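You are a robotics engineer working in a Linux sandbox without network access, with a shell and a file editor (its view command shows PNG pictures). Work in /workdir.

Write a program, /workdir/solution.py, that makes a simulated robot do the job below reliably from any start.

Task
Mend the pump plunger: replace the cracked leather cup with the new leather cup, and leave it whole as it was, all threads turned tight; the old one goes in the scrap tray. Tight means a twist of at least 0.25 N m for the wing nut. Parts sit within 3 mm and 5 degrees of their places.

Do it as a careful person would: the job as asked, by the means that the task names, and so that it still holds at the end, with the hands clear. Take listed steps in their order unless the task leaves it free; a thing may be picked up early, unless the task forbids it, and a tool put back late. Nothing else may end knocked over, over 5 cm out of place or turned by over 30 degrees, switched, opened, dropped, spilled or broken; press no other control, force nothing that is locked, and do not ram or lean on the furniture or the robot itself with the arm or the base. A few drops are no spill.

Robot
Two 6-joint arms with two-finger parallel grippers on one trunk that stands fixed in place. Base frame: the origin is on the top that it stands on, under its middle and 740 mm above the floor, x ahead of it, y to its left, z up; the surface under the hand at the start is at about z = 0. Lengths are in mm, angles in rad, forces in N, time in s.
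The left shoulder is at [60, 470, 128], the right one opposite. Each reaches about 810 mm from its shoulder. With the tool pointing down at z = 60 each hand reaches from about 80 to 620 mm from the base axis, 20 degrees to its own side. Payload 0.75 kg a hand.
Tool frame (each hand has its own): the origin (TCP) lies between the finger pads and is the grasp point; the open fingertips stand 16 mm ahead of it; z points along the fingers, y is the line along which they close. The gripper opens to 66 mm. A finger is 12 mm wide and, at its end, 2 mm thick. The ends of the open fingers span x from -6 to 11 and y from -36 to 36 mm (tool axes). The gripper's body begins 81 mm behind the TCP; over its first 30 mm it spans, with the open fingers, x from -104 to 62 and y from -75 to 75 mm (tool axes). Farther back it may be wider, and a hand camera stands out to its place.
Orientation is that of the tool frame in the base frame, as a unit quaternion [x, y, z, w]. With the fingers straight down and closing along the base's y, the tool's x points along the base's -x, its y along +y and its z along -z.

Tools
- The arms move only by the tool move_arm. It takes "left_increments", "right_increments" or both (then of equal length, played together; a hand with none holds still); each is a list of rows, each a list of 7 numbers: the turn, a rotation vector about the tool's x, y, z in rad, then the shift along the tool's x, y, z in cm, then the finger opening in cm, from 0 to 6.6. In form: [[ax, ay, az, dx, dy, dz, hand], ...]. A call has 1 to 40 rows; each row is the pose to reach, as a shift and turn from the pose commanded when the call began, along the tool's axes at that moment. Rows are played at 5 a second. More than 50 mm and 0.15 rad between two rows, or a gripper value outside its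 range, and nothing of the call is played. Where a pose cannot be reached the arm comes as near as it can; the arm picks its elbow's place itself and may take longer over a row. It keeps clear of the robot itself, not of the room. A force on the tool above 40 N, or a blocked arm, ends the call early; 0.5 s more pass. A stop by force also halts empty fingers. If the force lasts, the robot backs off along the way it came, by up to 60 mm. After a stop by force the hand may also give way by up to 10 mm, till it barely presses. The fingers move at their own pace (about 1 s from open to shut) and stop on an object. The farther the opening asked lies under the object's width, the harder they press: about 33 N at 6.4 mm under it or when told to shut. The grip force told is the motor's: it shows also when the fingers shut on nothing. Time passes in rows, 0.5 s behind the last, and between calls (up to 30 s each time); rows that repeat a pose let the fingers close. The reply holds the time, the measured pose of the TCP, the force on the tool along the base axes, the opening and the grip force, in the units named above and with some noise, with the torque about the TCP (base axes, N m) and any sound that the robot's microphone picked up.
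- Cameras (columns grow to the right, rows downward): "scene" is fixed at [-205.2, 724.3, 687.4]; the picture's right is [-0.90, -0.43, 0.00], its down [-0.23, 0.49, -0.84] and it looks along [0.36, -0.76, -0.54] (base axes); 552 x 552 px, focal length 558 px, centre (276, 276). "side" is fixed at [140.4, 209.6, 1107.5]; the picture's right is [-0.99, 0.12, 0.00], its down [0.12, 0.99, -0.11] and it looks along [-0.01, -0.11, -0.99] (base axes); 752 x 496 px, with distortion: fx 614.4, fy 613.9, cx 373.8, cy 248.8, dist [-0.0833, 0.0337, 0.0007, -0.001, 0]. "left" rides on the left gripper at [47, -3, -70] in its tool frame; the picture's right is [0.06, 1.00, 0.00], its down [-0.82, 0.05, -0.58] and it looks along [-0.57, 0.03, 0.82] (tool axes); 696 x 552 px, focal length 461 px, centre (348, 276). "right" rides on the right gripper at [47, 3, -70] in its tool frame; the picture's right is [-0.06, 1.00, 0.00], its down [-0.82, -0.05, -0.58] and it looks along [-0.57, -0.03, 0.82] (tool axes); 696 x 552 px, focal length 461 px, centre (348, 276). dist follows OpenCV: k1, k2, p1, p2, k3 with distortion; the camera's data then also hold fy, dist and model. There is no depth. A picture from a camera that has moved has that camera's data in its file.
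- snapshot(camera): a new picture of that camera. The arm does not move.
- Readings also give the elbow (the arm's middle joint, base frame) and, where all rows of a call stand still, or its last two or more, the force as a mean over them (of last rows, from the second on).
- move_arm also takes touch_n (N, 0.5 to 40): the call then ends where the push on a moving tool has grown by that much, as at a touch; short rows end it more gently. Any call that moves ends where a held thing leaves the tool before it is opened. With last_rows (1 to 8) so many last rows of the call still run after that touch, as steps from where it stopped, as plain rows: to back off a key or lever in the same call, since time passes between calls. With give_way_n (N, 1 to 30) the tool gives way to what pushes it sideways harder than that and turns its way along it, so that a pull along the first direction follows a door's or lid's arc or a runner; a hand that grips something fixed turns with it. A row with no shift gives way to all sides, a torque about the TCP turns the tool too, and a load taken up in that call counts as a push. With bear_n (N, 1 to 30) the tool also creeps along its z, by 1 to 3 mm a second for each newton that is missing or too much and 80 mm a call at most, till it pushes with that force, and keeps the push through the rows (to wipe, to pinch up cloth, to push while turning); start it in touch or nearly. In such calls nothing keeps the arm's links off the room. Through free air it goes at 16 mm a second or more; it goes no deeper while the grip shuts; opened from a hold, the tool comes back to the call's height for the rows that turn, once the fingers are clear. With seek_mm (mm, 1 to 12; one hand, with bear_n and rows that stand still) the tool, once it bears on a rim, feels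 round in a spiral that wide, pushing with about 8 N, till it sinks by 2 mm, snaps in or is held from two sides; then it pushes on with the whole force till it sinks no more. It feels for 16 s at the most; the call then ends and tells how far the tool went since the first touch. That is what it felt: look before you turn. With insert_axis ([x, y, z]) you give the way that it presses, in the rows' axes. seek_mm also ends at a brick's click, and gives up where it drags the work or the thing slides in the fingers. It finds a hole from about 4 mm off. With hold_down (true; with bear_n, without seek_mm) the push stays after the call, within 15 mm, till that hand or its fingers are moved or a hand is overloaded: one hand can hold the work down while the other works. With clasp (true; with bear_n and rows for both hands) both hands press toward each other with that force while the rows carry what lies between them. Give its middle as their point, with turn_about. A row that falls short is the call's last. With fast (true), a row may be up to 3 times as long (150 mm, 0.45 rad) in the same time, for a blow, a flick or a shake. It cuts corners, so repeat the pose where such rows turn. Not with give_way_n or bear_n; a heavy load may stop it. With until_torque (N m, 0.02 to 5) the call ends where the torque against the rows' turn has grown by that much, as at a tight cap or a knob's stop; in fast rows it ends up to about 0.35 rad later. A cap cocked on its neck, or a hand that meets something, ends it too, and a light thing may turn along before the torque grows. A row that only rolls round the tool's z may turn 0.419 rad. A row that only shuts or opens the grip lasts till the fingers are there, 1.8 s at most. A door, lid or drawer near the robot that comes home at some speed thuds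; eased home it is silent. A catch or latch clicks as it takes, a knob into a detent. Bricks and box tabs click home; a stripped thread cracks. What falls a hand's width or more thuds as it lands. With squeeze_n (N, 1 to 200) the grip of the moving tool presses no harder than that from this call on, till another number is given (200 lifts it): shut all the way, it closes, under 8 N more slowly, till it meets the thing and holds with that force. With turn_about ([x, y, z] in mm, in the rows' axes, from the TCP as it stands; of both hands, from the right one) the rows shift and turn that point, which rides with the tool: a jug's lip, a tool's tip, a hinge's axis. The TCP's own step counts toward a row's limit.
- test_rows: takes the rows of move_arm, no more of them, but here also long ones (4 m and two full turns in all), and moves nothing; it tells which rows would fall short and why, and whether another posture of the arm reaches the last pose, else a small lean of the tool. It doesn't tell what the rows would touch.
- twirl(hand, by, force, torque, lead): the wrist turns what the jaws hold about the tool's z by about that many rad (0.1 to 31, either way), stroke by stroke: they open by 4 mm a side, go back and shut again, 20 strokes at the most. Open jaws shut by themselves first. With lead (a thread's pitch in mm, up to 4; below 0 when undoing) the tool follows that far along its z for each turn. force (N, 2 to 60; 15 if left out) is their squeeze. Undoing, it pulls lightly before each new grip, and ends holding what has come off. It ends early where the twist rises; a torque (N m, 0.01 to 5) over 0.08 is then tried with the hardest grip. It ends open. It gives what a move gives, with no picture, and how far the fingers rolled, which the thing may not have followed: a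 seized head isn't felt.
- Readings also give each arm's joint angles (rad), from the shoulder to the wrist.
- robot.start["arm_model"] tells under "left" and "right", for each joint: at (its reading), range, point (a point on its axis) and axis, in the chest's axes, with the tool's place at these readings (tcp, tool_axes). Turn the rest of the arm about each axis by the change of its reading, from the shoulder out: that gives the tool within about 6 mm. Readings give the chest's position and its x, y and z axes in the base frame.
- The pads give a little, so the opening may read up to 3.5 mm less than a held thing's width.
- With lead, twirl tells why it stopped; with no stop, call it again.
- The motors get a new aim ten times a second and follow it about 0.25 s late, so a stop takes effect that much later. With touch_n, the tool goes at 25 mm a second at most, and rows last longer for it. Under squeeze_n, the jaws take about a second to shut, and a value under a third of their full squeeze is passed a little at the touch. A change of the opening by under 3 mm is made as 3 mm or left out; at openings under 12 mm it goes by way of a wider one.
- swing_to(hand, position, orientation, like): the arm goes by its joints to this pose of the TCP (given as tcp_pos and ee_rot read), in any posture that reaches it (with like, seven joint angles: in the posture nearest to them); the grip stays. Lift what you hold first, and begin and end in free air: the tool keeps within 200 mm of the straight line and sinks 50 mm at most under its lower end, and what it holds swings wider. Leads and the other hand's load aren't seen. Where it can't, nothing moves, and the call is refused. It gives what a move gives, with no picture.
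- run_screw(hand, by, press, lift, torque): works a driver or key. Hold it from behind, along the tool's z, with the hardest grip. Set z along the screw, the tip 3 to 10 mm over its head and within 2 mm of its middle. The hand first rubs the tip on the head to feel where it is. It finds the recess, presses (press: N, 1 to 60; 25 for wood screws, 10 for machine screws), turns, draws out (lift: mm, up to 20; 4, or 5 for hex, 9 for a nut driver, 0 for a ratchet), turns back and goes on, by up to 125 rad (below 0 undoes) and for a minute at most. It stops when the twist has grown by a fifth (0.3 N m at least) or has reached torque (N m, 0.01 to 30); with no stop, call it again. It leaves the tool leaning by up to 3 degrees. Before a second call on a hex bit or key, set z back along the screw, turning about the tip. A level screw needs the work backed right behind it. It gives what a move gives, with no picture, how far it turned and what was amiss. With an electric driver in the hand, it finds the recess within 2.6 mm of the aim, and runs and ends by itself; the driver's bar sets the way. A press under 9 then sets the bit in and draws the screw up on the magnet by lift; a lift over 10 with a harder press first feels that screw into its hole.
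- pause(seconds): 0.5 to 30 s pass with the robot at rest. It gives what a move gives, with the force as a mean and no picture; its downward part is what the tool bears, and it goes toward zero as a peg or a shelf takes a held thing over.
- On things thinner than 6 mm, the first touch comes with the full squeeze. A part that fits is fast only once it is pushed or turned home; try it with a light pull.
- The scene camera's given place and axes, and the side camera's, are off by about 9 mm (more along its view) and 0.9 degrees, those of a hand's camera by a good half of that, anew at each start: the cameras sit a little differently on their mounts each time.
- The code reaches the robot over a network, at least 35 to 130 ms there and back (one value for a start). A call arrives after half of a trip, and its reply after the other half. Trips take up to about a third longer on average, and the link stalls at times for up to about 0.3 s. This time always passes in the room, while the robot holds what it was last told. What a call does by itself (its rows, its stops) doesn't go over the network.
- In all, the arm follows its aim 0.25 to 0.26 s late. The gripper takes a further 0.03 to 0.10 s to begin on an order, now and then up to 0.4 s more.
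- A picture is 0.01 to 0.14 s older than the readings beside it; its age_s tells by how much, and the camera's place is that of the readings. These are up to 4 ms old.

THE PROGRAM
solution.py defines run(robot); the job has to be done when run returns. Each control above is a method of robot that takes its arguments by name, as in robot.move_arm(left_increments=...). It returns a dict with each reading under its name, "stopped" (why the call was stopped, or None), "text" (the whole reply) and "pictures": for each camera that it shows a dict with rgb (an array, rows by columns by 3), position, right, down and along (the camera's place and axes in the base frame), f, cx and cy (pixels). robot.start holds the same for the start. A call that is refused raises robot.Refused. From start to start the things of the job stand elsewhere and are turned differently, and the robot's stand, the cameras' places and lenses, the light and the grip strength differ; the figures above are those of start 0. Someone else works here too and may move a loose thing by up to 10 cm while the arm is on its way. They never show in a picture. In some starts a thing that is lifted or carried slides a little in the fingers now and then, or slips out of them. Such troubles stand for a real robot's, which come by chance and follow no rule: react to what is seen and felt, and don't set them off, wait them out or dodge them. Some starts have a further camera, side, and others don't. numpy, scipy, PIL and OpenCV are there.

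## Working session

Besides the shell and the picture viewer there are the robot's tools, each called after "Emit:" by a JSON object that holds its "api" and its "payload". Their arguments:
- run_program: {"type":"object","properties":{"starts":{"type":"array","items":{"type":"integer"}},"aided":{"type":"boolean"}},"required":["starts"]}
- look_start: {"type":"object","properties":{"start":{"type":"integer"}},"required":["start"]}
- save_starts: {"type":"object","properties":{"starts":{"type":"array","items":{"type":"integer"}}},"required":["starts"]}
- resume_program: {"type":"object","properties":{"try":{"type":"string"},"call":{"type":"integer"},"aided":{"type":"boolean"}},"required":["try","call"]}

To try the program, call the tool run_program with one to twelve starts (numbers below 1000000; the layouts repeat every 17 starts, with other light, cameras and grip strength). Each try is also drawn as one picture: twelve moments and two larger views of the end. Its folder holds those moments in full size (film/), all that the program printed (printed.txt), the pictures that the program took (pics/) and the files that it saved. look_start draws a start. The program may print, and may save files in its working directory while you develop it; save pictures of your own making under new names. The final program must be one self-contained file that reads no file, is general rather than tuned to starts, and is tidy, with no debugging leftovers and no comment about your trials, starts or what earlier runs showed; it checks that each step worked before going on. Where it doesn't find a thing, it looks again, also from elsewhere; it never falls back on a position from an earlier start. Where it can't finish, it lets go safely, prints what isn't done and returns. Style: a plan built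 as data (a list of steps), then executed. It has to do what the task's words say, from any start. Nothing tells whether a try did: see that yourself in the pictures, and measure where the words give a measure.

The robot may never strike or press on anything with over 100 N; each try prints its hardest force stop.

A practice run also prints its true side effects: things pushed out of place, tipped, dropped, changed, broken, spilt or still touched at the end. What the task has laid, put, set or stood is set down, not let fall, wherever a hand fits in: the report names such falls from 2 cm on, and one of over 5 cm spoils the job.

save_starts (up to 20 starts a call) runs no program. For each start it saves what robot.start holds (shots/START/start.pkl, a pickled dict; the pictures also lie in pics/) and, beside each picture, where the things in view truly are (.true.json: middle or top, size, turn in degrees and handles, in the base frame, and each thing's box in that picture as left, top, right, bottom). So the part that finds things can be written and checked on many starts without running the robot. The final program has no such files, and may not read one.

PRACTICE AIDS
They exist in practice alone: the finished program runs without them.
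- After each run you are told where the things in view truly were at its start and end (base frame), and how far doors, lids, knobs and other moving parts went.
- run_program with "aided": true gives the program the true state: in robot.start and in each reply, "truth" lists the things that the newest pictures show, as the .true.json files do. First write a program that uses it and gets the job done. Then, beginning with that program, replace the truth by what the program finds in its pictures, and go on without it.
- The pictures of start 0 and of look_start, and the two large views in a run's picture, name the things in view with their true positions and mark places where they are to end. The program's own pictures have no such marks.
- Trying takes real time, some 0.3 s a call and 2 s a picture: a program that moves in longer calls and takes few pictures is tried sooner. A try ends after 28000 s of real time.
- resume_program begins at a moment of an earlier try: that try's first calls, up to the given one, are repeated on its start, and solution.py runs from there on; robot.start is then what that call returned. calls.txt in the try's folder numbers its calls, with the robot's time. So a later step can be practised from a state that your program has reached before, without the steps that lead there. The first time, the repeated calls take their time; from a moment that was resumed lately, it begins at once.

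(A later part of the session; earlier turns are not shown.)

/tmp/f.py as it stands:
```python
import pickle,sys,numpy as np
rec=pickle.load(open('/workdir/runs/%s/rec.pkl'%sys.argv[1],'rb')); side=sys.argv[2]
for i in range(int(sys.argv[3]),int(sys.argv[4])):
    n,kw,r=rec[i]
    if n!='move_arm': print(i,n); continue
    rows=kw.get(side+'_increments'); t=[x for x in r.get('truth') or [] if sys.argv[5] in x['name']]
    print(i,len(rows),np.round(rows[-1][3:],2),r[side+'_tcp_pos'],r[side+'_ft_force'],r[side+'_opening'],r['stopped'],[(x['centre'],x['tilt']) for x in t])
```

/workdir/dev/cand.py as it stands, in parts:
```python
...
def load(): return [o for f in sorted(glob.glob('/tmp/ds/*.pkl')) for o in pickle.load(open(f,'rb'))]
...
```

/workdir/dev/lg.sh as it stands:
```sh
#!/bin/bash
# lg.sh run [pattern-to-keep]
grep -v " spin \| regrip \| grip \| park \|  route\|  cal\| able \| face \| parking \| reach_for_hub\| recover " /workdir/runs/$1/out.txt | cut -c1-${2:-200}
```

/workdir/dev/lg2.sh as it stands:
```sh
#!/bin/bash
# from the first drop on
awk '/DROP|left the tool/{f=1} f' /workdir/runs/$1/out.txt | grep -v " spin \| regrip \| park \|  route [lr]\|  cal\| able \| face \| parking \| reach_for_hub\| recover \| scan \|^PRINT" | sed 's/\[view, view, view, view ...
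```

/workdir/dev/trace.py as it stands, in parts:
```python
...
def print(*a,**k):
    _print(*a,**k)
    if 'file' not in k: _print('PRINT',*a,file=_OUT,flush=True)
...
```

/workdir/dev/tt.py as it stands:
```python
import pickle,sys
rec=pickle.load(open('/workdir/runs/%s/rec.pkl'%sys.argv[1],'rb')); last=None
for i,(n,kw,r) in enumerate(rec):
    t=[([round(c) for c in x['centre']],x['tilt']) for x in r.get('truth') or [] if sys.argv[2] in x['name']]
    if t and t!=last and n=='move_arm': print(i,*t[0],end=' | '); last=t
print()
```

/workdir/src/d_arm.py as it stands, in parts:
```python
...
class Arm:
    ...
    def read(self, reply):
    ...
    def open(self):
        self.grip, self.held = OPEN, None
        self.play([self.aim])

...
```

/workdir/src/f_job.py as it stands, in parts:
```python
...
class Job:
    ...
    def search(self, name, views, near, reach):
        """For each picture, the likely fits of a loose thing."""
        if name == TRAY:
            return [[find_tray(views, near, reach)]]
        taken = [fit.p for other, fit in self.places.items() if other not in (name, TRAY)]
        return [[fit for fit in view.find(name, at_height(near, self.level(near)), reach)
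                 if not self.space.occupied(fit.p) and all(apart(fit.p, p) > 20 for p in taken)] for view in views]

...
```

```bash
cd /workdir; dev/lg2.sh 033_start25 200 | sed 's/| others.*//' | sed -n '1,/lay the collar/p' | head -60; python3 dev/tt.py 033_start25 "wing nut" | cut -c1-2500
```

```text
#90 DROP wing nut row 22 at [ 300. -259.  141.] rod+ [  43. -166.  141.]
#88-90 set_down [R, [ 300. -250.    0.]] TROUBLE the wing nut left the fingers
#106 spot wing nut 0.47 -> Fit([ 301.6 -250.6   -0.1] yaw 45 tilt 0.0 sh 0.76)  TRUE [299.0, -256.0] z0.0 yaw -135.0 tilt 0 
#108 hover Pose([ 301.6 -250.6   18.4] yaw 203 lean 0.00) rank 0 gap 33
#109 spot wing nut 0.26 -> Fit([ 302.4 -250.6   -0.5] yaw 46 tilt 0.0 sh 0.85)  TRUE [299.0, -256.0] z0.0 yaw -135.0 tilt 0 
#109-117 reach_down [R, Pose([ 302.4 -250.6   18. ] yaw 203 lean 0.00)] -> None [ 302.8 -251.1   18. ] roll -0.33 F[ 0.  0. -1.] Mz -0.02 op 66.0 
#117-118 grip [R, wing nut, None] -> None [ 302.5 -250.8   18. ] roll -0.32 F[2. 0. 0.] Mz 0.02 op 21.3 
#118-119 lift [R, wing nut, Fit([ 302.4 -250.6   -0.5] yaw 46 tilt 0.0 sh 0.85)] -> None [ 303.  -252.2   60.7] roll -0.32 F[ 0.  0. -5.] Mz -0.01 op 21.3 Fit([-0.   0.  18.5] yaw 158 tilt 179.9 sh 1.
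#121 heard: thud
#121 DROP wing nut row 20 at [185. -18. 138.] rod+ [-71.  75. 138.]
#119-121 set_down [R, [180. -10.   0.]] TROUBLE the wing nut left the fingers
#122-125 shows_on_rod [R, wing nut] -> False rod+[ -5.3  -9.4 207.7] roll 0.01 F[4. 8. 2.] Mz -0.01 op 66.0 
#140 spot wing nut 0.47 -> Fit([161.6 -26.3  16.9] yaw -32 tilt 124.6 sh 0.83)  TRUE [155.0, -40.0] z-8.0 yaw -32.0 tilt 125 
#143 hover Pose([153.4 -40.   15. ] yaw 59 lean -0.00) rank 0 gap 2
#144 spot wing nut 0.26 -> Fit([161.3 -26.2  16.7] yaw -32 tilt 124.9 sh 0.78)  TRUE [155.0, -40.0] z-8.0 yaw -32.0 tilt 125 
#144-151 reach_down [R, Pose([152.9 -39.7  15. ] yaw 58 lean -0.00)] -> None [155.  -40.3  16.1] roll 2.79 F[1. 3. 2.] Mz -0.01 op 66.0 
#151-152 grip [R, wing nut, [47, 57]] -> None [155.4 -40.4  15.9] roll 2.80 F[-0.  2.  6.] Mz -0.03 op 53.6 
#152-153 lift [R, wing nut, Fit([161.3 -26.2  16.7] yaw -32 tilt 124.9 sh 0.78)] -> None [157.1 -40.8  59.6] roll 2.80 F[-1.  1. -5.] Mz -0.01 op 53.6 Fit([15.1 -0.  -0.8] yaw 89 tilt 55.0 sh 1.00)
#155 DROP wing nut row 2 at [163. -45. 154.] rod+ [-93.  48. 154.]
#153-155 set_down [R, [ 290. -310.    0.]] TROUBLE the wing nut left the fingers
#156-159 shows_on_rod [R, wing nut] -> False rod+[ -4.3  -8.6 212.8] roll 0.00 F[3. 8. 2.] Mz 0.03 op 65.7 
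#174 spot wing nut 0.47 -> Fit([170.5 -25.   13.7] yaw -27 tilt 101.3 sh 0.71)  TRUE [163.0, -40.0] z-10.0 yaw -29.0 tilt 100 
#177 hover Pose([162.3 -38.8  16.9] yaw 59 lean 0.30) rank 0 gap 2
#178 spot wing nut 0.26 -> Fit([169.9 -24.5  12.3] yaw -28 tilt 100.2 sh 0.78)  TRUE [163.0, -40.0] z-10.0 yaw -29.0 tilt 100 
#178-184 reach_down [R, Pose([161.6 -38.4  16.9] yaw 59 lean 0.30)] -> None [162.1 -37.6  18. ] roll 2.84 F[0. 2. 8.] Mz 0.05 op 65.5 
#184-185 grip [R, wing nut, [47, 57]] -> None [161.9 -37.3  17.9] roll 2.83 F[-0.  2.  7.] Mz -0.02 op 52.6 
#186 stopped in row 3 (right hand): the held thing left the tool; the commanded pose is now the measured one
#185-186 lift [R, wing nut, Fit([169.9 -24.5  12.3] yaw -28 tilt 100.2 sh 0.78)] TROUBLE the wing nut left the fingers
#188-191 shows_on_rod [R, wing nut] -> False rod+[ -7.2  -9.4 213. ] roll -0.01 F[4. 8. 2.] Mz 0.02 op 66.0 
#206 spot wing nut 0.47 -> Fit([152.5 -17.9  13.8] yaw 111 tilt 101.1 sh 0.74)  TRUE [164.0, -17.0] z-10.0 yaw -70.0 tilt 100 
#208 hover Pose([170.6 -12.1  15. ] yaw 198 lean -0.00) rank 0 gap 13
#209 spot wing nut 0.26 -> Fit([151.5 -17.1  12.6] yaw 110 tilt 99.2 sh 0.76)  TRUE [164.0, -17.0] z-10.0 yaw -70.0 tilt 100 
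#209-214 reach_down [R, Pose([169.8 -11.4  15. ] yaw 197 lean -0.00)] -> None [169.7 -11.3  15.9] roll -1.03 F[1. 1. 4.] Mz 0.04 op 66.0 
#214-215 grip [R, wing nut, [47, 57]] -> None [170.8 -12.5  15.9] roll -1.03 F[-1. -5.  7.] Mz 0.02 op 52.4 
#216 stopped in row 4 (right hand): the held thing left the tool; the commanded pose is now the measured one
#215-216 lift [R, wing nut, Fit([151.5 -17.1  12.6] yaw 110 tilt 99.2 sh 0.76)] TROUBLE the wing nut left the fingers
#218-221 shows_on_rod [R, wing nut] -> False rod+[ -4.6 -10.2 215. ] roll -0.00 F[1. 0. 3.] Mz 0.01 op 66.0 
#236 spot wing nut 0.47 -> Fit([145.6 -32.1  -0.3] yaw 72 tilt 0.0 sh 0.85)  TRUE [146.0, -36.0] z0.0 yaw -109.0 tilt 0 
#238 hover Pose([145.6 -32.1  18.2] yaw 274 lean 0.00) rank 0 gap 5
#239 spot wing nut 0.26 -> Fit([146.3 -31.5  -0.6] yaw 71 tilt 0.0 sh 0.85)  TRUE [146.0, -36.0] z0.0 yaw -109.0 tilt 0 
#239-244 reach_down [R, Pose([146.3 -31.5  17.9] yaw 274 lean 0.00)] -> None [146.8 -31.5  17.6] roll 0.27 F[ 1.  3. -3.] Mz -0.04 op 66.0 
#244-245 grip [R, wing nut, None] -> None [145.3 -31.8  17.7] roll 0.27 F[1. 3. 0.] Mz 0.02 op 21.3 
#245-246 lift [R, wing nut, Fit([146.3 -31.5  -0.6] yaw 71 tilt 0.0 sh 0.85)] -> None [144.9 -32.6  60. ] roll 0.27 F[ 0.  1. -5.] Mz 0.01 op 21.3 Fit([-0.3 -0.  18.4] yaw -157 tilt 179.8 sh 1.00)
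#248 heard: thud
#248 DROP wing nut row 11 at [ 162. -262.  131.] rod+ [ -94. -169.  131.]
#246-248 set_down [R, [ 160. -250.    0.]] TROUBLE the wing nut left the fingers
#264 spot wing nut 0.47 -> Fit([ 157.6 -223.5   -0.1] yaw 22 tilt 0.0 sh 0.83)  TRUE [154.0, -227.0] z0.0 yaw -159.0 tilt 0 
#266 hover Pose([ 157.6 -223.5   18.4] yaw 224 lean 0.00) rank 0 gap 16
#267 spot wing nut 0.26 -> Fit([ 158.5 -222.1   -0.5] yaw 22 tilt 0.0 sh 0.81)  TRUE [154.0, -227.0] z0.0 yaw -159.0 tilt 0 
#267-273 reach_down [R, Pose([ 158.5 -222.1   18. ] yaw 224 lean 0.00)] -> None [ 158.1 -221.8   17.9] roll -0.43 F[-1. -4. -1.] Mz -0.02 op 66.0 
#273-274 grip [R, wing nut, None] -> None [ 159.1 -222.5   17.8] roll -0.43 F[-1. -4. -0.] Mz 0.00 op 21.3 
#274-275 lift [R, wing nut, Fit([ 158.5 -222.1   -0.5] yaw 22 tilt 0.0 sh 0.81)] -> None [ 158.9 -223.1   63.4] roll -0.43 F[ 0. -1. -5.] Mz 0.00 op 21.3 Fit([-0.   0.  18.3] yaw -158 tilt 179.4 sh 1.
#277 hover Pose([ 230.1 -289.8   18.4] yaw -118 lean -0.01) rank 0 gap 27
#278-278 sight_hold [view] -> None [ 228.9 -290.3   61.7] roll 0.26 F[1. 0. 2.] Mz -0.01 op 21.3 Fit([-0.5 -0.2 18.8] yaw -157 tilt 178.8 sh 0.99) TRUE [223.0, -296.0] z43.0 yaw -142.0 tilt 1
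#283 spot wing nut 0.26 -> Fit([ 228.2 -290.5   -0. ] yaw 39 tilt 0.0 sh 0.80)  TRUE [223.0, -296.0] z0.0 yaw -142.0 tilt 0 
#275-283 set_down [R, [ 230. -290.    0.]] -> view [ 229.4 -289.2   62.7] roll 0.26 F[-0. -1. -4.] Mz 0.01 op 65.7 
=== #283 lay the collar aside t=485.6
2 [255, -99, 163] 0 | 28 [255, -99, 164] 0 | 32 [255, -99, 165] 0 | 42 [255, -99, 166] 0 | 47 [255, -99, 167] 0 | 52 [255, -99, 168] 0 | 57 [255, -99, 169] 0 | 62 [255, -99, 170] 0 | 67 [255, -99, 171] 0 | 72 [255, -99, 172] 0 | 82 [255, -99, 173] 0 | 86 [255, -99, 174] 0 | 87 [255, -99, 181] 0 | 88 [255, -99, 202] 0 | 90 [299, -256, 13] 0 | 119 [299, -258, 56] 0 | 121 [155, -40, 9] 125 | 152 [157, -41, 9] 125 | 153 [159, -41, 53] 124 | 155 [163, -40, 10] 100 | 185 [162, -40, 10] 99 | 186 [164, -17, 10] 100 | 215 [164, -19, 10] 100 | 216 [146, -36, 13] 0 | 245 [145, -36, 13] 0 | 246 [144, -37, 55] 0 | 248 [154, -227, 13] 0 | 274 [155, -228, 13] 0 | 275 [155, -228, 58] 1 | 277 [223, -296, 56] 1 | 279 [223, -297, 22] 1 | 280 [223, -296, 13] 0 | 431 [223, -297, 13] 0 | 432 [223, -297, 57] 0 | 434 [237, -89, 203] 2 | 436 [255, -102, 187] 1 | 437 [255, -100, 183] 1 | 438 [256, -100, 183] 1 | 439 [254, -100, 183] 1 | 440 [255, -100, 183] 1 | 441 [255, -100, 182] 1 | 442 [255, -99, 173] 0 | 443 [255, -99, 172] 0 | 444 [255, -99, 173] 0 | 445 [255, -99, 172] 0 | 464 [255, -99, 171] 0 | 468 [255, -99, 170] 0 | 474 [255, -99, 169] 0 | 479 [255, -99, 168] 0 | 484 [255, -99, 167] 0 | 489 [255, -99, 166] 0 | 497 [255, -99, 165] 0 | 501 [255, -99, 164] 0 | 505 [255, -99, 163] 0 | 
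```

```bash
cd /workdir; grep -m3 "grip \[R, collar.*TROUBLE" runs/033_start18/out.txt; python3 /tmp/f.py 033_start18 right 122 127 collar; cat > dev/slips.py <<'E'
"""natural slips in all recorded runs"""
import glob,pickle,sys,numpy as np,re
for d in sorted(glob.glob('/workdir/runs/0[1-9]*')):
    if int(d.split('/')[-1][:3])<int(sys.argv[1]): continue
    try: rec=pickle.load(open(d+'/rec.pkl','rb')); txt=open(d+'/out.txt').read()
    except Exception: continue
    m=re.search(r'cal \w+ n 3.*Fit\(\[ *([-\d.]+) +([-\d.]+)',txt); V=np.array([float(m[1]),float(m[2]),0]) if m else np.zeros(3)
    for i,(n,kw,r) in enumerate(rec):
        if 'left the tool' in (r.get('stopped') or ''):
            side='left' if 'left hand' in r['stopped'] else 'right'; rows=kw[side+'_increments']
            m=re.search(r'#\d+-%d .*TROUBLE the (.*) left'%i,txt); name=m[1] if m else '?'
            p0=next(np.array(x[2][side+'_tcp_pos']) for x in rec[i-1::-1] if side+'_tcp_pos' in x[2]); p=np.array(r[side+'_tcp_pos'])
            key={'new cup':'new leather','cracked cup':'cracked'}.get(name,name)
            t=next((t for x in rec[i+1:i+25] for t in x[2].get('truth') or [] if key in t['name']),None)
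            print(d.split('/')[-1],i,name,r['stopped'].split('(')[0][8:],'of',len(rows),'from',(p0-V).round().astype(int),'at',(p-V).round().astype(int),'' if not t else '-> %s %s'%((np.array(t['centre'])-V).round().astype(int),t['tilt']))
E
python3 dev/slips.py 10
```

```text
#123-124 grip [R, collar] TROUBLE no proper hold on the collar
#139-140 grip [R, collar] TROUBLE no proper hold on the collar
#147-148 grip [R, collar] TROUBLE no proper hold on the collar
122 5 [-0.15  0.1   3.28  6.6 ] [192.9, -32.7, 157.2] [0.9, 2.5, 3.5] 66.1 None [([184.0, -32.0, 164.0], 38)]
123 1 [ 0.28  0.06 -0.78  6.6 ] [192.6, -33.2, 156.5] [1.3, 4.3, 0.4] 66.1 None [([184.0, -32.0, 164.0], 38)]
124 1 [0. 0. 0. 0.] [192.4, -34.3, 155.3] [1.8, 5.1, 0.1] 19.8 None [([183.0, -31.0, 165.0], 31)]
125 1 [0.  0.  0.  6.6] [192.5, -34.2, 155.1] [-1.1, -2.5, -1.0] 65.7 None [([183.0, -31.0, 164.0], 31)]
126 4 [-0.29 -0.24 -5.21  6.6 ] [193.0, -34.0, 209.6] [-0.9, -7.3, -4.0] 65.7 None [([183.0, -31.0, 164.0], 31)]
017_start3 75 wing nut in row 4  of 5 from [ -4   6 184] at [ -4   6 208] -> [ -7   1 173] 0
017_start3 123 follower plate in row 6  of 11 from [ -4   6 138] at [ -4   6 180] -> [ -8   1 130] 0
017_start3 261 wing nut in row 4  of 5 from [ -4   7 183] at [ -3   5 209] -> [ -7   1 172] 0
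017_start4 77 wing nut in row 4  of 5 from [  2   6 186] at [  3   7 208] -> [  8  -2 173] 0
018_start4 236 wing nut in row 7  of 40 from [  70 -118   64] at [  68 -118  221] -> [  92 -188   10] 100
019_start10 308 ? in row 1  of 1 from [ 13  -3 176] at [ 13  -3 174] 
019_start12 208 collar in row 7  of 7 from [  10 -193   18] at [  10 -194   64] -> [  16 -208    6] 0
019_start16 78 wing nut in row 14  of 14 from [  2   0 211] at [-111  -79   63] -> [-108  -81   13] 0
019_start8 101 collar in row 15  of 15 from [  4  -9 207] at [ -95 -177   68] -> [-166 -212    6] 0
024_start2 276 wing nut in row 5  of 20 from [  9 138  62] at [  9 139 167] -> [  1 133  13] 0
024_start2 295 wing nut in row 7  of 7 from [  4 134  17] at [  6 134  62] -> [ 27 162   9] 125
025_start2 276 ? in row 5  of 20 from [166 234  62] at [166 235 167] 
025_start2 295 ? in row 7  of 7 from [160 229  17] at [163 229  62] 
026_start20 101 collar in row 6  of 9 from [ -4   8 156] at [ -4   7 190] -> [ -8   1 144] 0
026_start22 207 cracked cup in row 7  of 13 from [ -6  -3 121] at [ -6  -2 169] -> [ -4   0 113] 0
027_start200 86 wing nut in row 26  of 34 from [ -6   0 210] at [  54 -129  285] 
027_start203 91 right arm met something (stopped in row 4 (right hand): the held thing in row 4  of 4 from [ -1  -1 186] at [ -2  -1 196] 
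027_start203 268 wing nut in row 4  of 16 from [-106  -74   62] at [-105  -74  159] 
027_start207 291 wing nut in row 5  of 6 from [ -2   8 179] at [ -2   8 207] 
027_start209 109 collar in row 16  of 18 from [ -6   0 210] at [ 130 -166  102] 
027_start209 133 collar in row 7  of 7 from [ 130 -168   17] at [ 130 -168   61] 
027_start209 299 wing nut in row 7  of 7 from [-108   59   17] at [-108   59   57] 
027_start209 377 wing nut in row 19  of 21 from [  26 -136   60] at [  52 -139   62] 
027_start210 103 collar in row 19  of 20 from [  4   6 211] at [ 93 141  95] 
027_start210 275 collar in row 6  of 7 from [151 119  18] at [151 119  58] 
027_start211 79 wing nut in row 6  of 16 from [  6  -3 210] at [  41 -101  218] 
028_start211 79 ? in row 6  of 16 from [186 -25 210] at [ 221 -123  218] 
029_start22 107 collar in row 7  of 8 from [ -6   0 155] at [ -6   1 208] -> [ -6   0 144] 0
029_start22 153 collar in row 6  of 7 from [ 126 -157   18] at [ 124 -156   58] -> [ 124 -155    6] 0
032_start16 399 collar in row 6  of 8 from [ 118 -106   15] at [ 118 -107   46] -> [117 -98   6] 0
033_start19 142 wing nut in row 3  of 7 from [152 129  22] at [152 130  38] -> [178 134  10] 100
033_start23 343 follower plate in row 7  of 7 from [212 120  19] at [213 120  64] -> [211 120   8] 0
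033_start25 186 wing nut in row 3  of 7 from [-89  47  18] at [-89  48  36] -> [-92  76  10] 100
033_start25 216 wing nut in row 4  of 7 from [-81  72  15] at [-80  71  34] -> [-110   57   13] 0
```

```bash
cd /workdir; python3 dev/pm.py 033_start19 2 0.8 188 201; cp v/m.png v/a.png; python3 dev/pm.py 033_start18 2 0.8 111 114; python3 -c "
import cv2,numpy as np
cv2.imwrite('v/m.png',np.vstack([cv2.imread('v/a.png'),cv2.imread('v/m.png')]))"; python3 /tmp/f.py 033_start19 left 187 198 "wing nut"
```

```text
187 33 [-7.78 11.65 25.65  6.6 ] [263.1, 146.5, 63.4] [-4.0, 6.0, -0.9] 65.8 None [([250.0, 155.0, 10.0], 99)]
188 snapshot
189 2 [-1.02 -0.24  1.93  6.6 ] [262.3, 145.5, 44.5] [1.2, -0.7, 1.1] 65.8 None [([250.0, 155.0, 10.0], 99)]
190 1 [ 0.27  0.12 -0.45  6.6 ] [262.0, 146.0, 42.8] [2.6, -4.4, -0.3] 65.8 None [([250.0, 155.0, 10.0], 99)]
191 5 [-1.9  -0.09  2.73  6.6 ] [261.9, 146.4, 26.1] [-0.6, 2.4, 17.6] 65.5 None [([250.0, 155.0, 10.0], 99)]
192 3 [ 3.06  0.02 -4.59  6.6 ] [260.4, 145.9, 57.6] [-0.8, 0.3, -4.0] 65.8 None [([250.0, 155.0, 10.0], 99)]
193 test_rows
194 5 [0.17 0.18 0.2  6.6 ] [261.6, 146.8, 59.2] [3.5, -4.1, -2.2] 65.8 None [([250.0, 155.0, 10.0], 99)]
195 snapshot
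196 2 [-1.41 -0.06  1.98  6.6 ] [262.2, 146.1, 46.8] [0.0, -0.7, 2.7] 65.8 None [([250.0, 155.0, 10.0], 99)]
197 5 [-1.75 -0.21  2.3   6.6 ] [263.2, 145.2, 25.9] [0.2, 0.7, 17.4] 65.5 None [([250.0, 155.0, 10.0], 99)]
```

View /workdir/v/m.png

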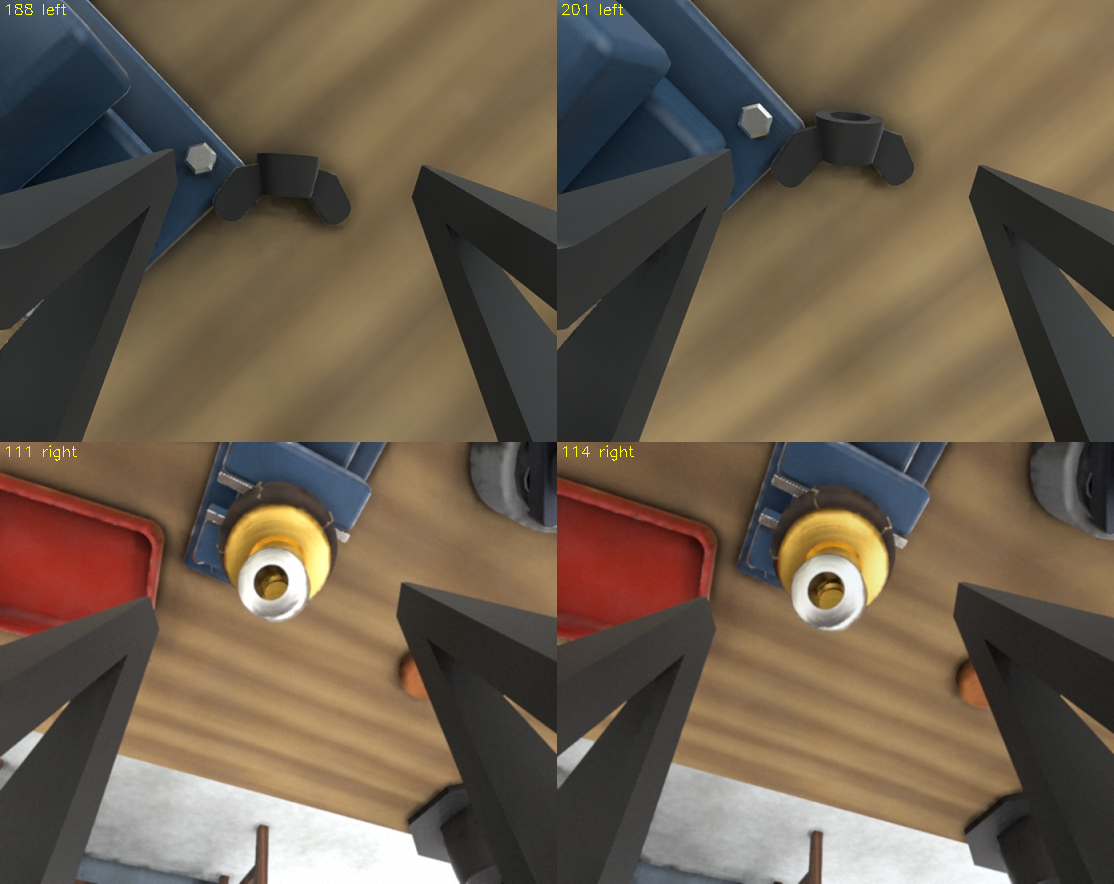

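```bash
cd /workdir; for r in 029_start17 033_start24 033_start23 033_start26; do echo "## $r"; grep "DROP\|thud" runs/$r/out.txt | cut -c1-100; python3 dev/tt.py $r "wing nut" | tr '|' '\n' | awk -F'[][,]' '{z=$4+0; if (z<160 || z>175) printf "%s|", $0}' | cut -c1-1300; echo; done; cat runs/033_start25/printed.txt | tail -3; ls runs/033_start25
```

```text
## 029_start17
#84 DROP wing nut row 2 at [183.  98. 220.] rod+ [  6.  61. 220.]
#104 move_arm t=161.9 heard: thud
#104 DROP wing nut row 7 at [157. 202. 188.] rod+ [-20. 164. 188.]
#130 move_arm t=210.3 heard: thud
#130 DROP wing nut row 19 at [329. 128. 126.] rod+ [152.  90. 126.]
#159 move_arm t=255.4 heard: thud
#159 DROP wing nut row 6 at [280. 180. 131.] rod+ [102. 142. 131.]
 81 [184, 43, 178] 0 | 82 [182, 42, 204] 0 | 101 [184, 42, 179] 1 | 102 [183, 41, 204] 1 | 104 [160, 176, 13] 0 | 128 [160, 178, 54] 0 | 130 [316, 155, 13] 0 | 156 [316, 154, 13] 0 | 157 [314, 155, 53] 0 | 159 [296, 171, 13] 0 | 184 [296, 170, 13] 0 | 185 [294, 171, 55] 0 | 187 [94, 225, 59] 1 | 189 [92, 223, 21] 1 | 190 [92, 222, 13] 0 | 191 [92, 223, 13] 0 | 365 [91, 222, 13] 0 | 366 [92, 222, 57] 1 | 368 [206, 45, 201] 1 | 370 [184, 43, 186] 0 | 371 [184, 41, 178] 1 | 372 [184, 42, 178] 1 | 373 [185, 42, 182] 0 | 375 [185, 43, 180] 1 | 376 [184, 41, 181] 1 | 377 [183, 43, 179] 1 | 378 [185, 43, 180] 1 | |

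## 033_start24
#81 move_arm t=134.3 heard: thud
#81 DROP wing nut row 9 at [305. -86. 199.] rod+ [124. -63. 199.]
#111 move_arm t=184.3 heard: thud
#111 DROP wing nut row 6 at [ 247. -136.  132.] rod+ [  66. -113.  132.]
#140 DROP wing nut row 3 at [287. -49. 166.] rod+ [106. -26. 166.]
#171 move_arm t=279.5 heard: thud
#171 DROP wing nut row 16 at [243. -86. 328.] rod+ [ 63. -63. 328.]
#325 move_arm t=502.0 heard: thud
 78 [184, -28, 182] 0 | 79 [184, -28, 206] 0 | 81 [258, -116, 10] 100 | 109 [257, -118, 53] 100 | 137 [279, -45, 13] 180 | 138 [278, -47, 52] 179 | 140 [266, -56, 10] 100 | 169 [266, -58, 48] 100 | 171 [399, -1, 10] 100 | 202 [403, -6, 10] 100 | 203 [403, -6, 44] 99 | 205 [196, -176, 47] 48 | 207 [198, -179, 27] 48 | 208 [198, -178, 17] 56 | 209 [199, -163, 10] 100 | 488 [196, -164, 10] 100 | 489 [196, -164, 57] 100 | 491 [206, -172, 214] 100 | 492 [212, -174, 54] 62 | 494 [212, -174, 26] 63 | 495 [215, -173, 15] 71 | 496 [227, -171, 9] 125 | 510 [227, -170, 10] 124 | 511 [230, -170, 52] 123 | 513 [213, -178, 46] 49 | 515 [213, -179, 28] 49 | 516 [214, -179, 17] 53 | 517 [234, -179, 9] 125 | 528 [234, -180, 9] 125 | 529 [234, -180, 51] 125 | 531 [213, -179, 48] 50 | 533 [211, -179, 26] 50 | 534 [215, -179, 17] 62 | 535 [231, -181, 9] 125 | 549 [231, -182, 9] 125 | 550 [230, -182, 57] 125 | 552 [200, -170, 51] 35 | 554 [202, -169, 26] 35 | 555 [202, -168, 17] 35 | 556 [192, -185, 13] 0 | 571 [193, -185, 13] 0 | 572 [193, -186, 57] 0 | 574 [158, -22, 211] 0 | 576 [183, -28, 187] 0 | 577 [184, -28, 179] 0 | 578 [184, -29, 180] 0 | 579 [184, -27, 183] 0 | 580 [184, -29, 181] 0 | |

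## 033_start23
#86 move_arm t=142.7 heard: thud
#86 DROP wing nut row 19 at [317. 112. 222.] rod+ [159.  16. 222.]
#117 move_arm t=190.8 heard: thud
#117 DROP wing nut row 8 at [339. 191. 137.] rod+ [181.  95. 137.]
#162 move_arm t=258.8 heard: thud, thud
#162 DROP collar row 6 at [228. 124. 326.] rod+ [ 70.  28. 326.]
#210 move_arm t=333.6 heard: thud
#210 DROP follower plate row 13 at [383. 126. 139.] rod+ [225.  30. 139.]
 83 [161, 100, 181] 0 | 84 [161, 99, 201] 1 | 86 [350, 102, 10] 100 | 114 [349, 100, 10] 100 | 115 [349, 98, 55] 100 | 117 [358, 102, 13] 0 | 141 [357, 102, 13] 0 | 142 [359, 102, 55] 0 | 144 [253, 234, 60] 1 | 146 [253, 234, 22] 1 | 147 [252, 233, 13] 0 | 434 [252, 232, 13] 0 | 435 [251, 231, 57] 0 | 437 [183, 105, 204] 0 | 439 [159, 99, 186] 0 | 440 [159, 100, 182] 0 | 441 [160, 100, 181] 0 | |

## 033_start26
#83 move_arm t=145.1 heard: thud
#83 DROP wing nut row 24 at [ 282. -139.  226.] rod+ [ 106. -100.  226.]
#153 move_arm t=256.4 heard: thud
#153 DROP follower plate row 5 at [ 206. -177.  224.] rod+ [  30. -139.  224.]
#209 move_arm t=344.9 heard: thud
#209 DROP cracked cup row 18 at [  60. -187.  142.] rod+ [-116. -148.  142.]
#312 move_arm t=487.7 heard: thud
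#312 DROP collar row 6 at [ 224. -186.  220.] rod+ [  48. -147.  220.]
 80 [184, -42, 181] 1 | 81 [184, -41, 205] 0 | 83 [280, -135, 13] 0 | 114 [281, -135, 13] 1 | 115 [282, -135, 54] 1 | 117 [348, -96, 57] 1 | 119 [348, -95, 23] 1 | 120 [348, -95, 13] 0 | 368 [348, -96, 53] 0 | 370 [161, -37, 209] 0 | 372 [184, -43, 186] 0 | 373 [184, -43, 182] 0 | |

Trying to lay the wing nut aside: the wing nut left the fingers.
The wing nut is tightened with 0.47 N m.
The plunger is mended.
calls.txt
film
film.png
out.txt
pics
printed.txt
rec.pkl
solution.py
```

```bash
cd /workdir; dev/lg.sh 033_start24 190 | sed -n '/=== .*start the wing/,/run the wing/p' | grep -v "reach_down\|^PRINT" | sed 's/| others.*//' | head -40; grep "parking" runs/033_start24/out.txt | tail -5 | cut -c1-120
```

```text
=== #476 start the wing nut on its thread t=708.1
#478 hover Pose([ 196.1 -151.1   15. ] yaw 105 lean 0.00) rank 0 gap 3
#479 spot wing nut 0.26 -> Fit([ 200.3 -169.7   12.8] yaw -169 tilt 100.8 sh 0.67)  TRUE [199.0, -163.0] z-10.0 yaw 12.0 tilt 100 
#488-489 lift [R, wing nut, Fit([ 200.3 -169.7   12.8] yaw -169 tilt 100.8 sh 0.67)] -> None [ 192.7 -151.    63. ] roll -2.49 F[-1.  0. -4.] Mz 0.03 op 52.5 Fit([-19.4   0.    2.7] yaw -87 
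#492 hover Pose([ 213.8 -168.8   24.6] yaw 5 lean -0.65) rank 0 gap 17
#493-493 sight_hold [view] -> None [ 213.5 -168.8   63.1] roll 2.13 F[0. 0. 1.] Mz -0.11 op 52.5 Fit([-20.6   0.2   3.4] yaw -88 tilt 79.8 sh 0.82) TRUE [212.0, -174.0] z33.0 yaw -78.0 tilt 
#501 spot wing nut 0.26 -> Fit([ 216.  -166.    16.4] yaw 94 tilt 125.0 sh 0.69)  TRUE [227.0, -171.0] z-8.0 yaw -87.0 tilt 125 
#489-501 set_down [R, [ 200. -170.    0.]] -> view [ 198.5 -169.3   61.1] roll -1.32 F[-0. -0.  3.] Mz -0.03 op 66.0 
#503 hover Pose([ 239.2 -164.4   17.2] yaw 4 lean 0.65) rank 0 gap 7
#504 spot wing nut 0.26 -> Fit([ 216.6 -165.6   18.2] yaw 94 tilt 127.2 sh 0.64)  TRUE [227.0, -171.0] z-8.0 yaw -87.0 tilt 125 
#510-511 lift [R, wing nut, Fit([ 216.6 -165.6   18.2] yaw 94 tilt 127.2 sh 0.64)] -> None [ 242.2 -163.6   61.4] roll 2.17 F[ 0.  1. -4.] Mz -0.03 op 53.5 Fit([-18.1   0.   14.9] yaw -90 ti
#513 hover Pose([ 205.4 -170.9   32.3] yaw -10 lean -0.65) rank 0 gap 19
#514-514 sight_hold [view] -> None [ 206.5 -171.8   61.1] roll 1.85 F[-0.  0.  1.] Mz 0.06 op 53.2 Fit([-18.8   0.2  16.5] yaw -90 tilt 94.6 sh 0.79) TRUE [213.0, -178.0] z28.0 yaw -101.0 ti
#521 spot wing nut 0.26 -> Fit([ 222.3 -174.4   16.8] yaw 91 tilt 124.8 sh 0.67)  TRUE [234.0, -179.0] z-8.0 yaw -89.0 tilt 125 
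#511-521 set_down [R, [ 200. -170.    0.]] -> view [ 201.6 -169.4   63.2] roll -1.31 F[1. 1. 2.] Mz -0.01 op 65.5 
#523 hover Pose([ 245.6 -173.9   17.2] yaw 1 lean 0.65) rank 0 gap 7
#524 spot wing nut 0.26 -> Fit([ 223.  -173.7   18.3] yaw 91 tilt 128.0 sh 0.57)  TRUE [234.0, -179.0] z-8.0 yaw -89.0 tilt 125 
#528-529 lift [R, wing nut, Fit([ 223.  -173.7   18.3] yaw 91 tilt 128.0 sh 0.57)] -> None [ 244.3 -174.5   60.4] roll 2.14 F[ 0.  1. -4.] Mz -0.07 op 53.5 Fit([-17.1  -0.   13.6] yaw -90 ti
#531 hover Pose([ 205.3 -170.9   30.7] yaw -10 lean -0.65) rank 0 gap 18
#532-532 sight_hold [view] -> None [ 206.3 -173.6   60.7] roll 1.86 F[ 0. -0.  1.] Mz 0.06 op 53.5 Fit([-16.9   0.1  14.5] yaw -90 tilt 92.7 sh 0.77) TRUE [213.0, -180.0] z30.0 yaw -100.0 ti
#539 spot wing nut 0.26 -> Fit([ 219.  -174.3   16.6] yaw 81 tilt 124.2 sh 0.69)  TRUE [231.0, -181.0] z-8.0 yaw -99.0 tilt 125 
#529-539 set_down [R, [ 200. -170.    0.]] -> view [ 199.  -168.4   60.8] roll -1.31 F[1. 0. 3.] Mz -0.02 op 65.5 
#541 hover Pose([ 240.8 -178.    15.4] yaw 171 lean -0.65) rank 0 gap 2
#542 spot wing nut 0.26 -> Fit([ 219.9 -174.4   16.9] yaw 81 tilt 124.9 sh 0.78)  TRUE [231.0, -181.0] z-8.0 yaw -99.0 tilt 125 
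#549-550 lift [R, wing nut, Fit([ 219.9 -174.4   16.9] yaw 81 tilt 124.9 sh 0.78)] -> None [ 241.  -178.    63.6] roll -1.16 F[-0.  0. -5.] Mz -0.12 op 53.5 Fit([18.1  0.  12. ] yaw 90 tilt 
#552 hover Pose([ 200.2 -168.6   28.5] yaw -100 lean 0.92) rank 0 gap 12
#553-553 sight_hold [view] -> None [ 198.6 -170.1   61.1] roll 0.25 F[-0.  0.  2.] Mz -0.08 op 53.5 Fit([17.7  0.  12.2] yaw 90 tilt 92.9 sh 0.80) TRUE [200.0, -170.0] z33.0 yaw -11.0 tilt 3
#560 spot wing nut 0.26 -> Fit([ 191.4 -180.1   -0.5] yaw 164 tilt 0.0 sh 0.87)  TRUE [192.0, -185.0] z0.0 yaw -16.0 tilt 0 
#550-560 set_down [R, [ 200. -170.    0.]] -> view [ 200.8 -168.8   59.4] roll -1.31 F[-1.  1.  3.] Mz 0.02 op 65.5 
#562 hover Pose([ 191.4 -180.1   18. ] yaw 322 lean 0.00) rank 0 gap 40
#563 spot wing nut 0.26 -> Fit([ 191.  -180.    -0.8] yaw 164 tilt 0.0 sh 0.92)  TRUE [192.0, -185.0] z0.0 yaw -16.0 tilt 0 
#571-572 lift [R, wing nut, Fit([ 191.  -180.    -0.8] yaw 164 tilt 0.0 sh 0.92)] -> None [ 191.3 -180.1   62.3] roll 1.33 F[ 1.  0. -4.] Mz 0.01 op 21.2 Fit([ 0.7  0.  19. ] yaw 158 tilt 17
#575-575 sight_hold [view] -> None rod+[-26.9   6.2 216.6] roll 1.52 F[0. 4. 2.] Mz -0.01 op 21.2 Fit([ 0.6  0.1 18.8] yaw 157 tilt 179.4 sh 0.78) TRUE [158.0, -22.0] z198.0 yaw 7.0 tilt 0
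#572-581 put_on_stud [R, 1.57, 3.50] -> None rod+[ -1.    0.3 179.1] roll 1.57 F[-2. -6. 11.] Mz -0.03 op 21.2 
#582-584 thread_holds [R] -> True rod+[  1.1  -0.5 178.1] roll -1.57 F[ 1.  2. 15.] Mz 0.03 op 21.2 
=== #586 run the wing nut down t=895.0
#378-378 parking [[L], [180.59 -23.07 185.  ]] -> [100. 200.   0.]  
#489-489 parking [[R], [180.59 -23.07 185.  ]] -> [ 200. -170.    0.]  
#511-511 parking [[R], [180.59 -23.07 185.  ]] -> [ 200. -170.    0.]  
#529-529 parking [[R], [180.59 -23.07 185.  ]] -> [ 200. -170.    0.]  
#550-550 parking [[R], [180.59 -23.07 185.  ]] -> [ 200. -170.    0.]  
```

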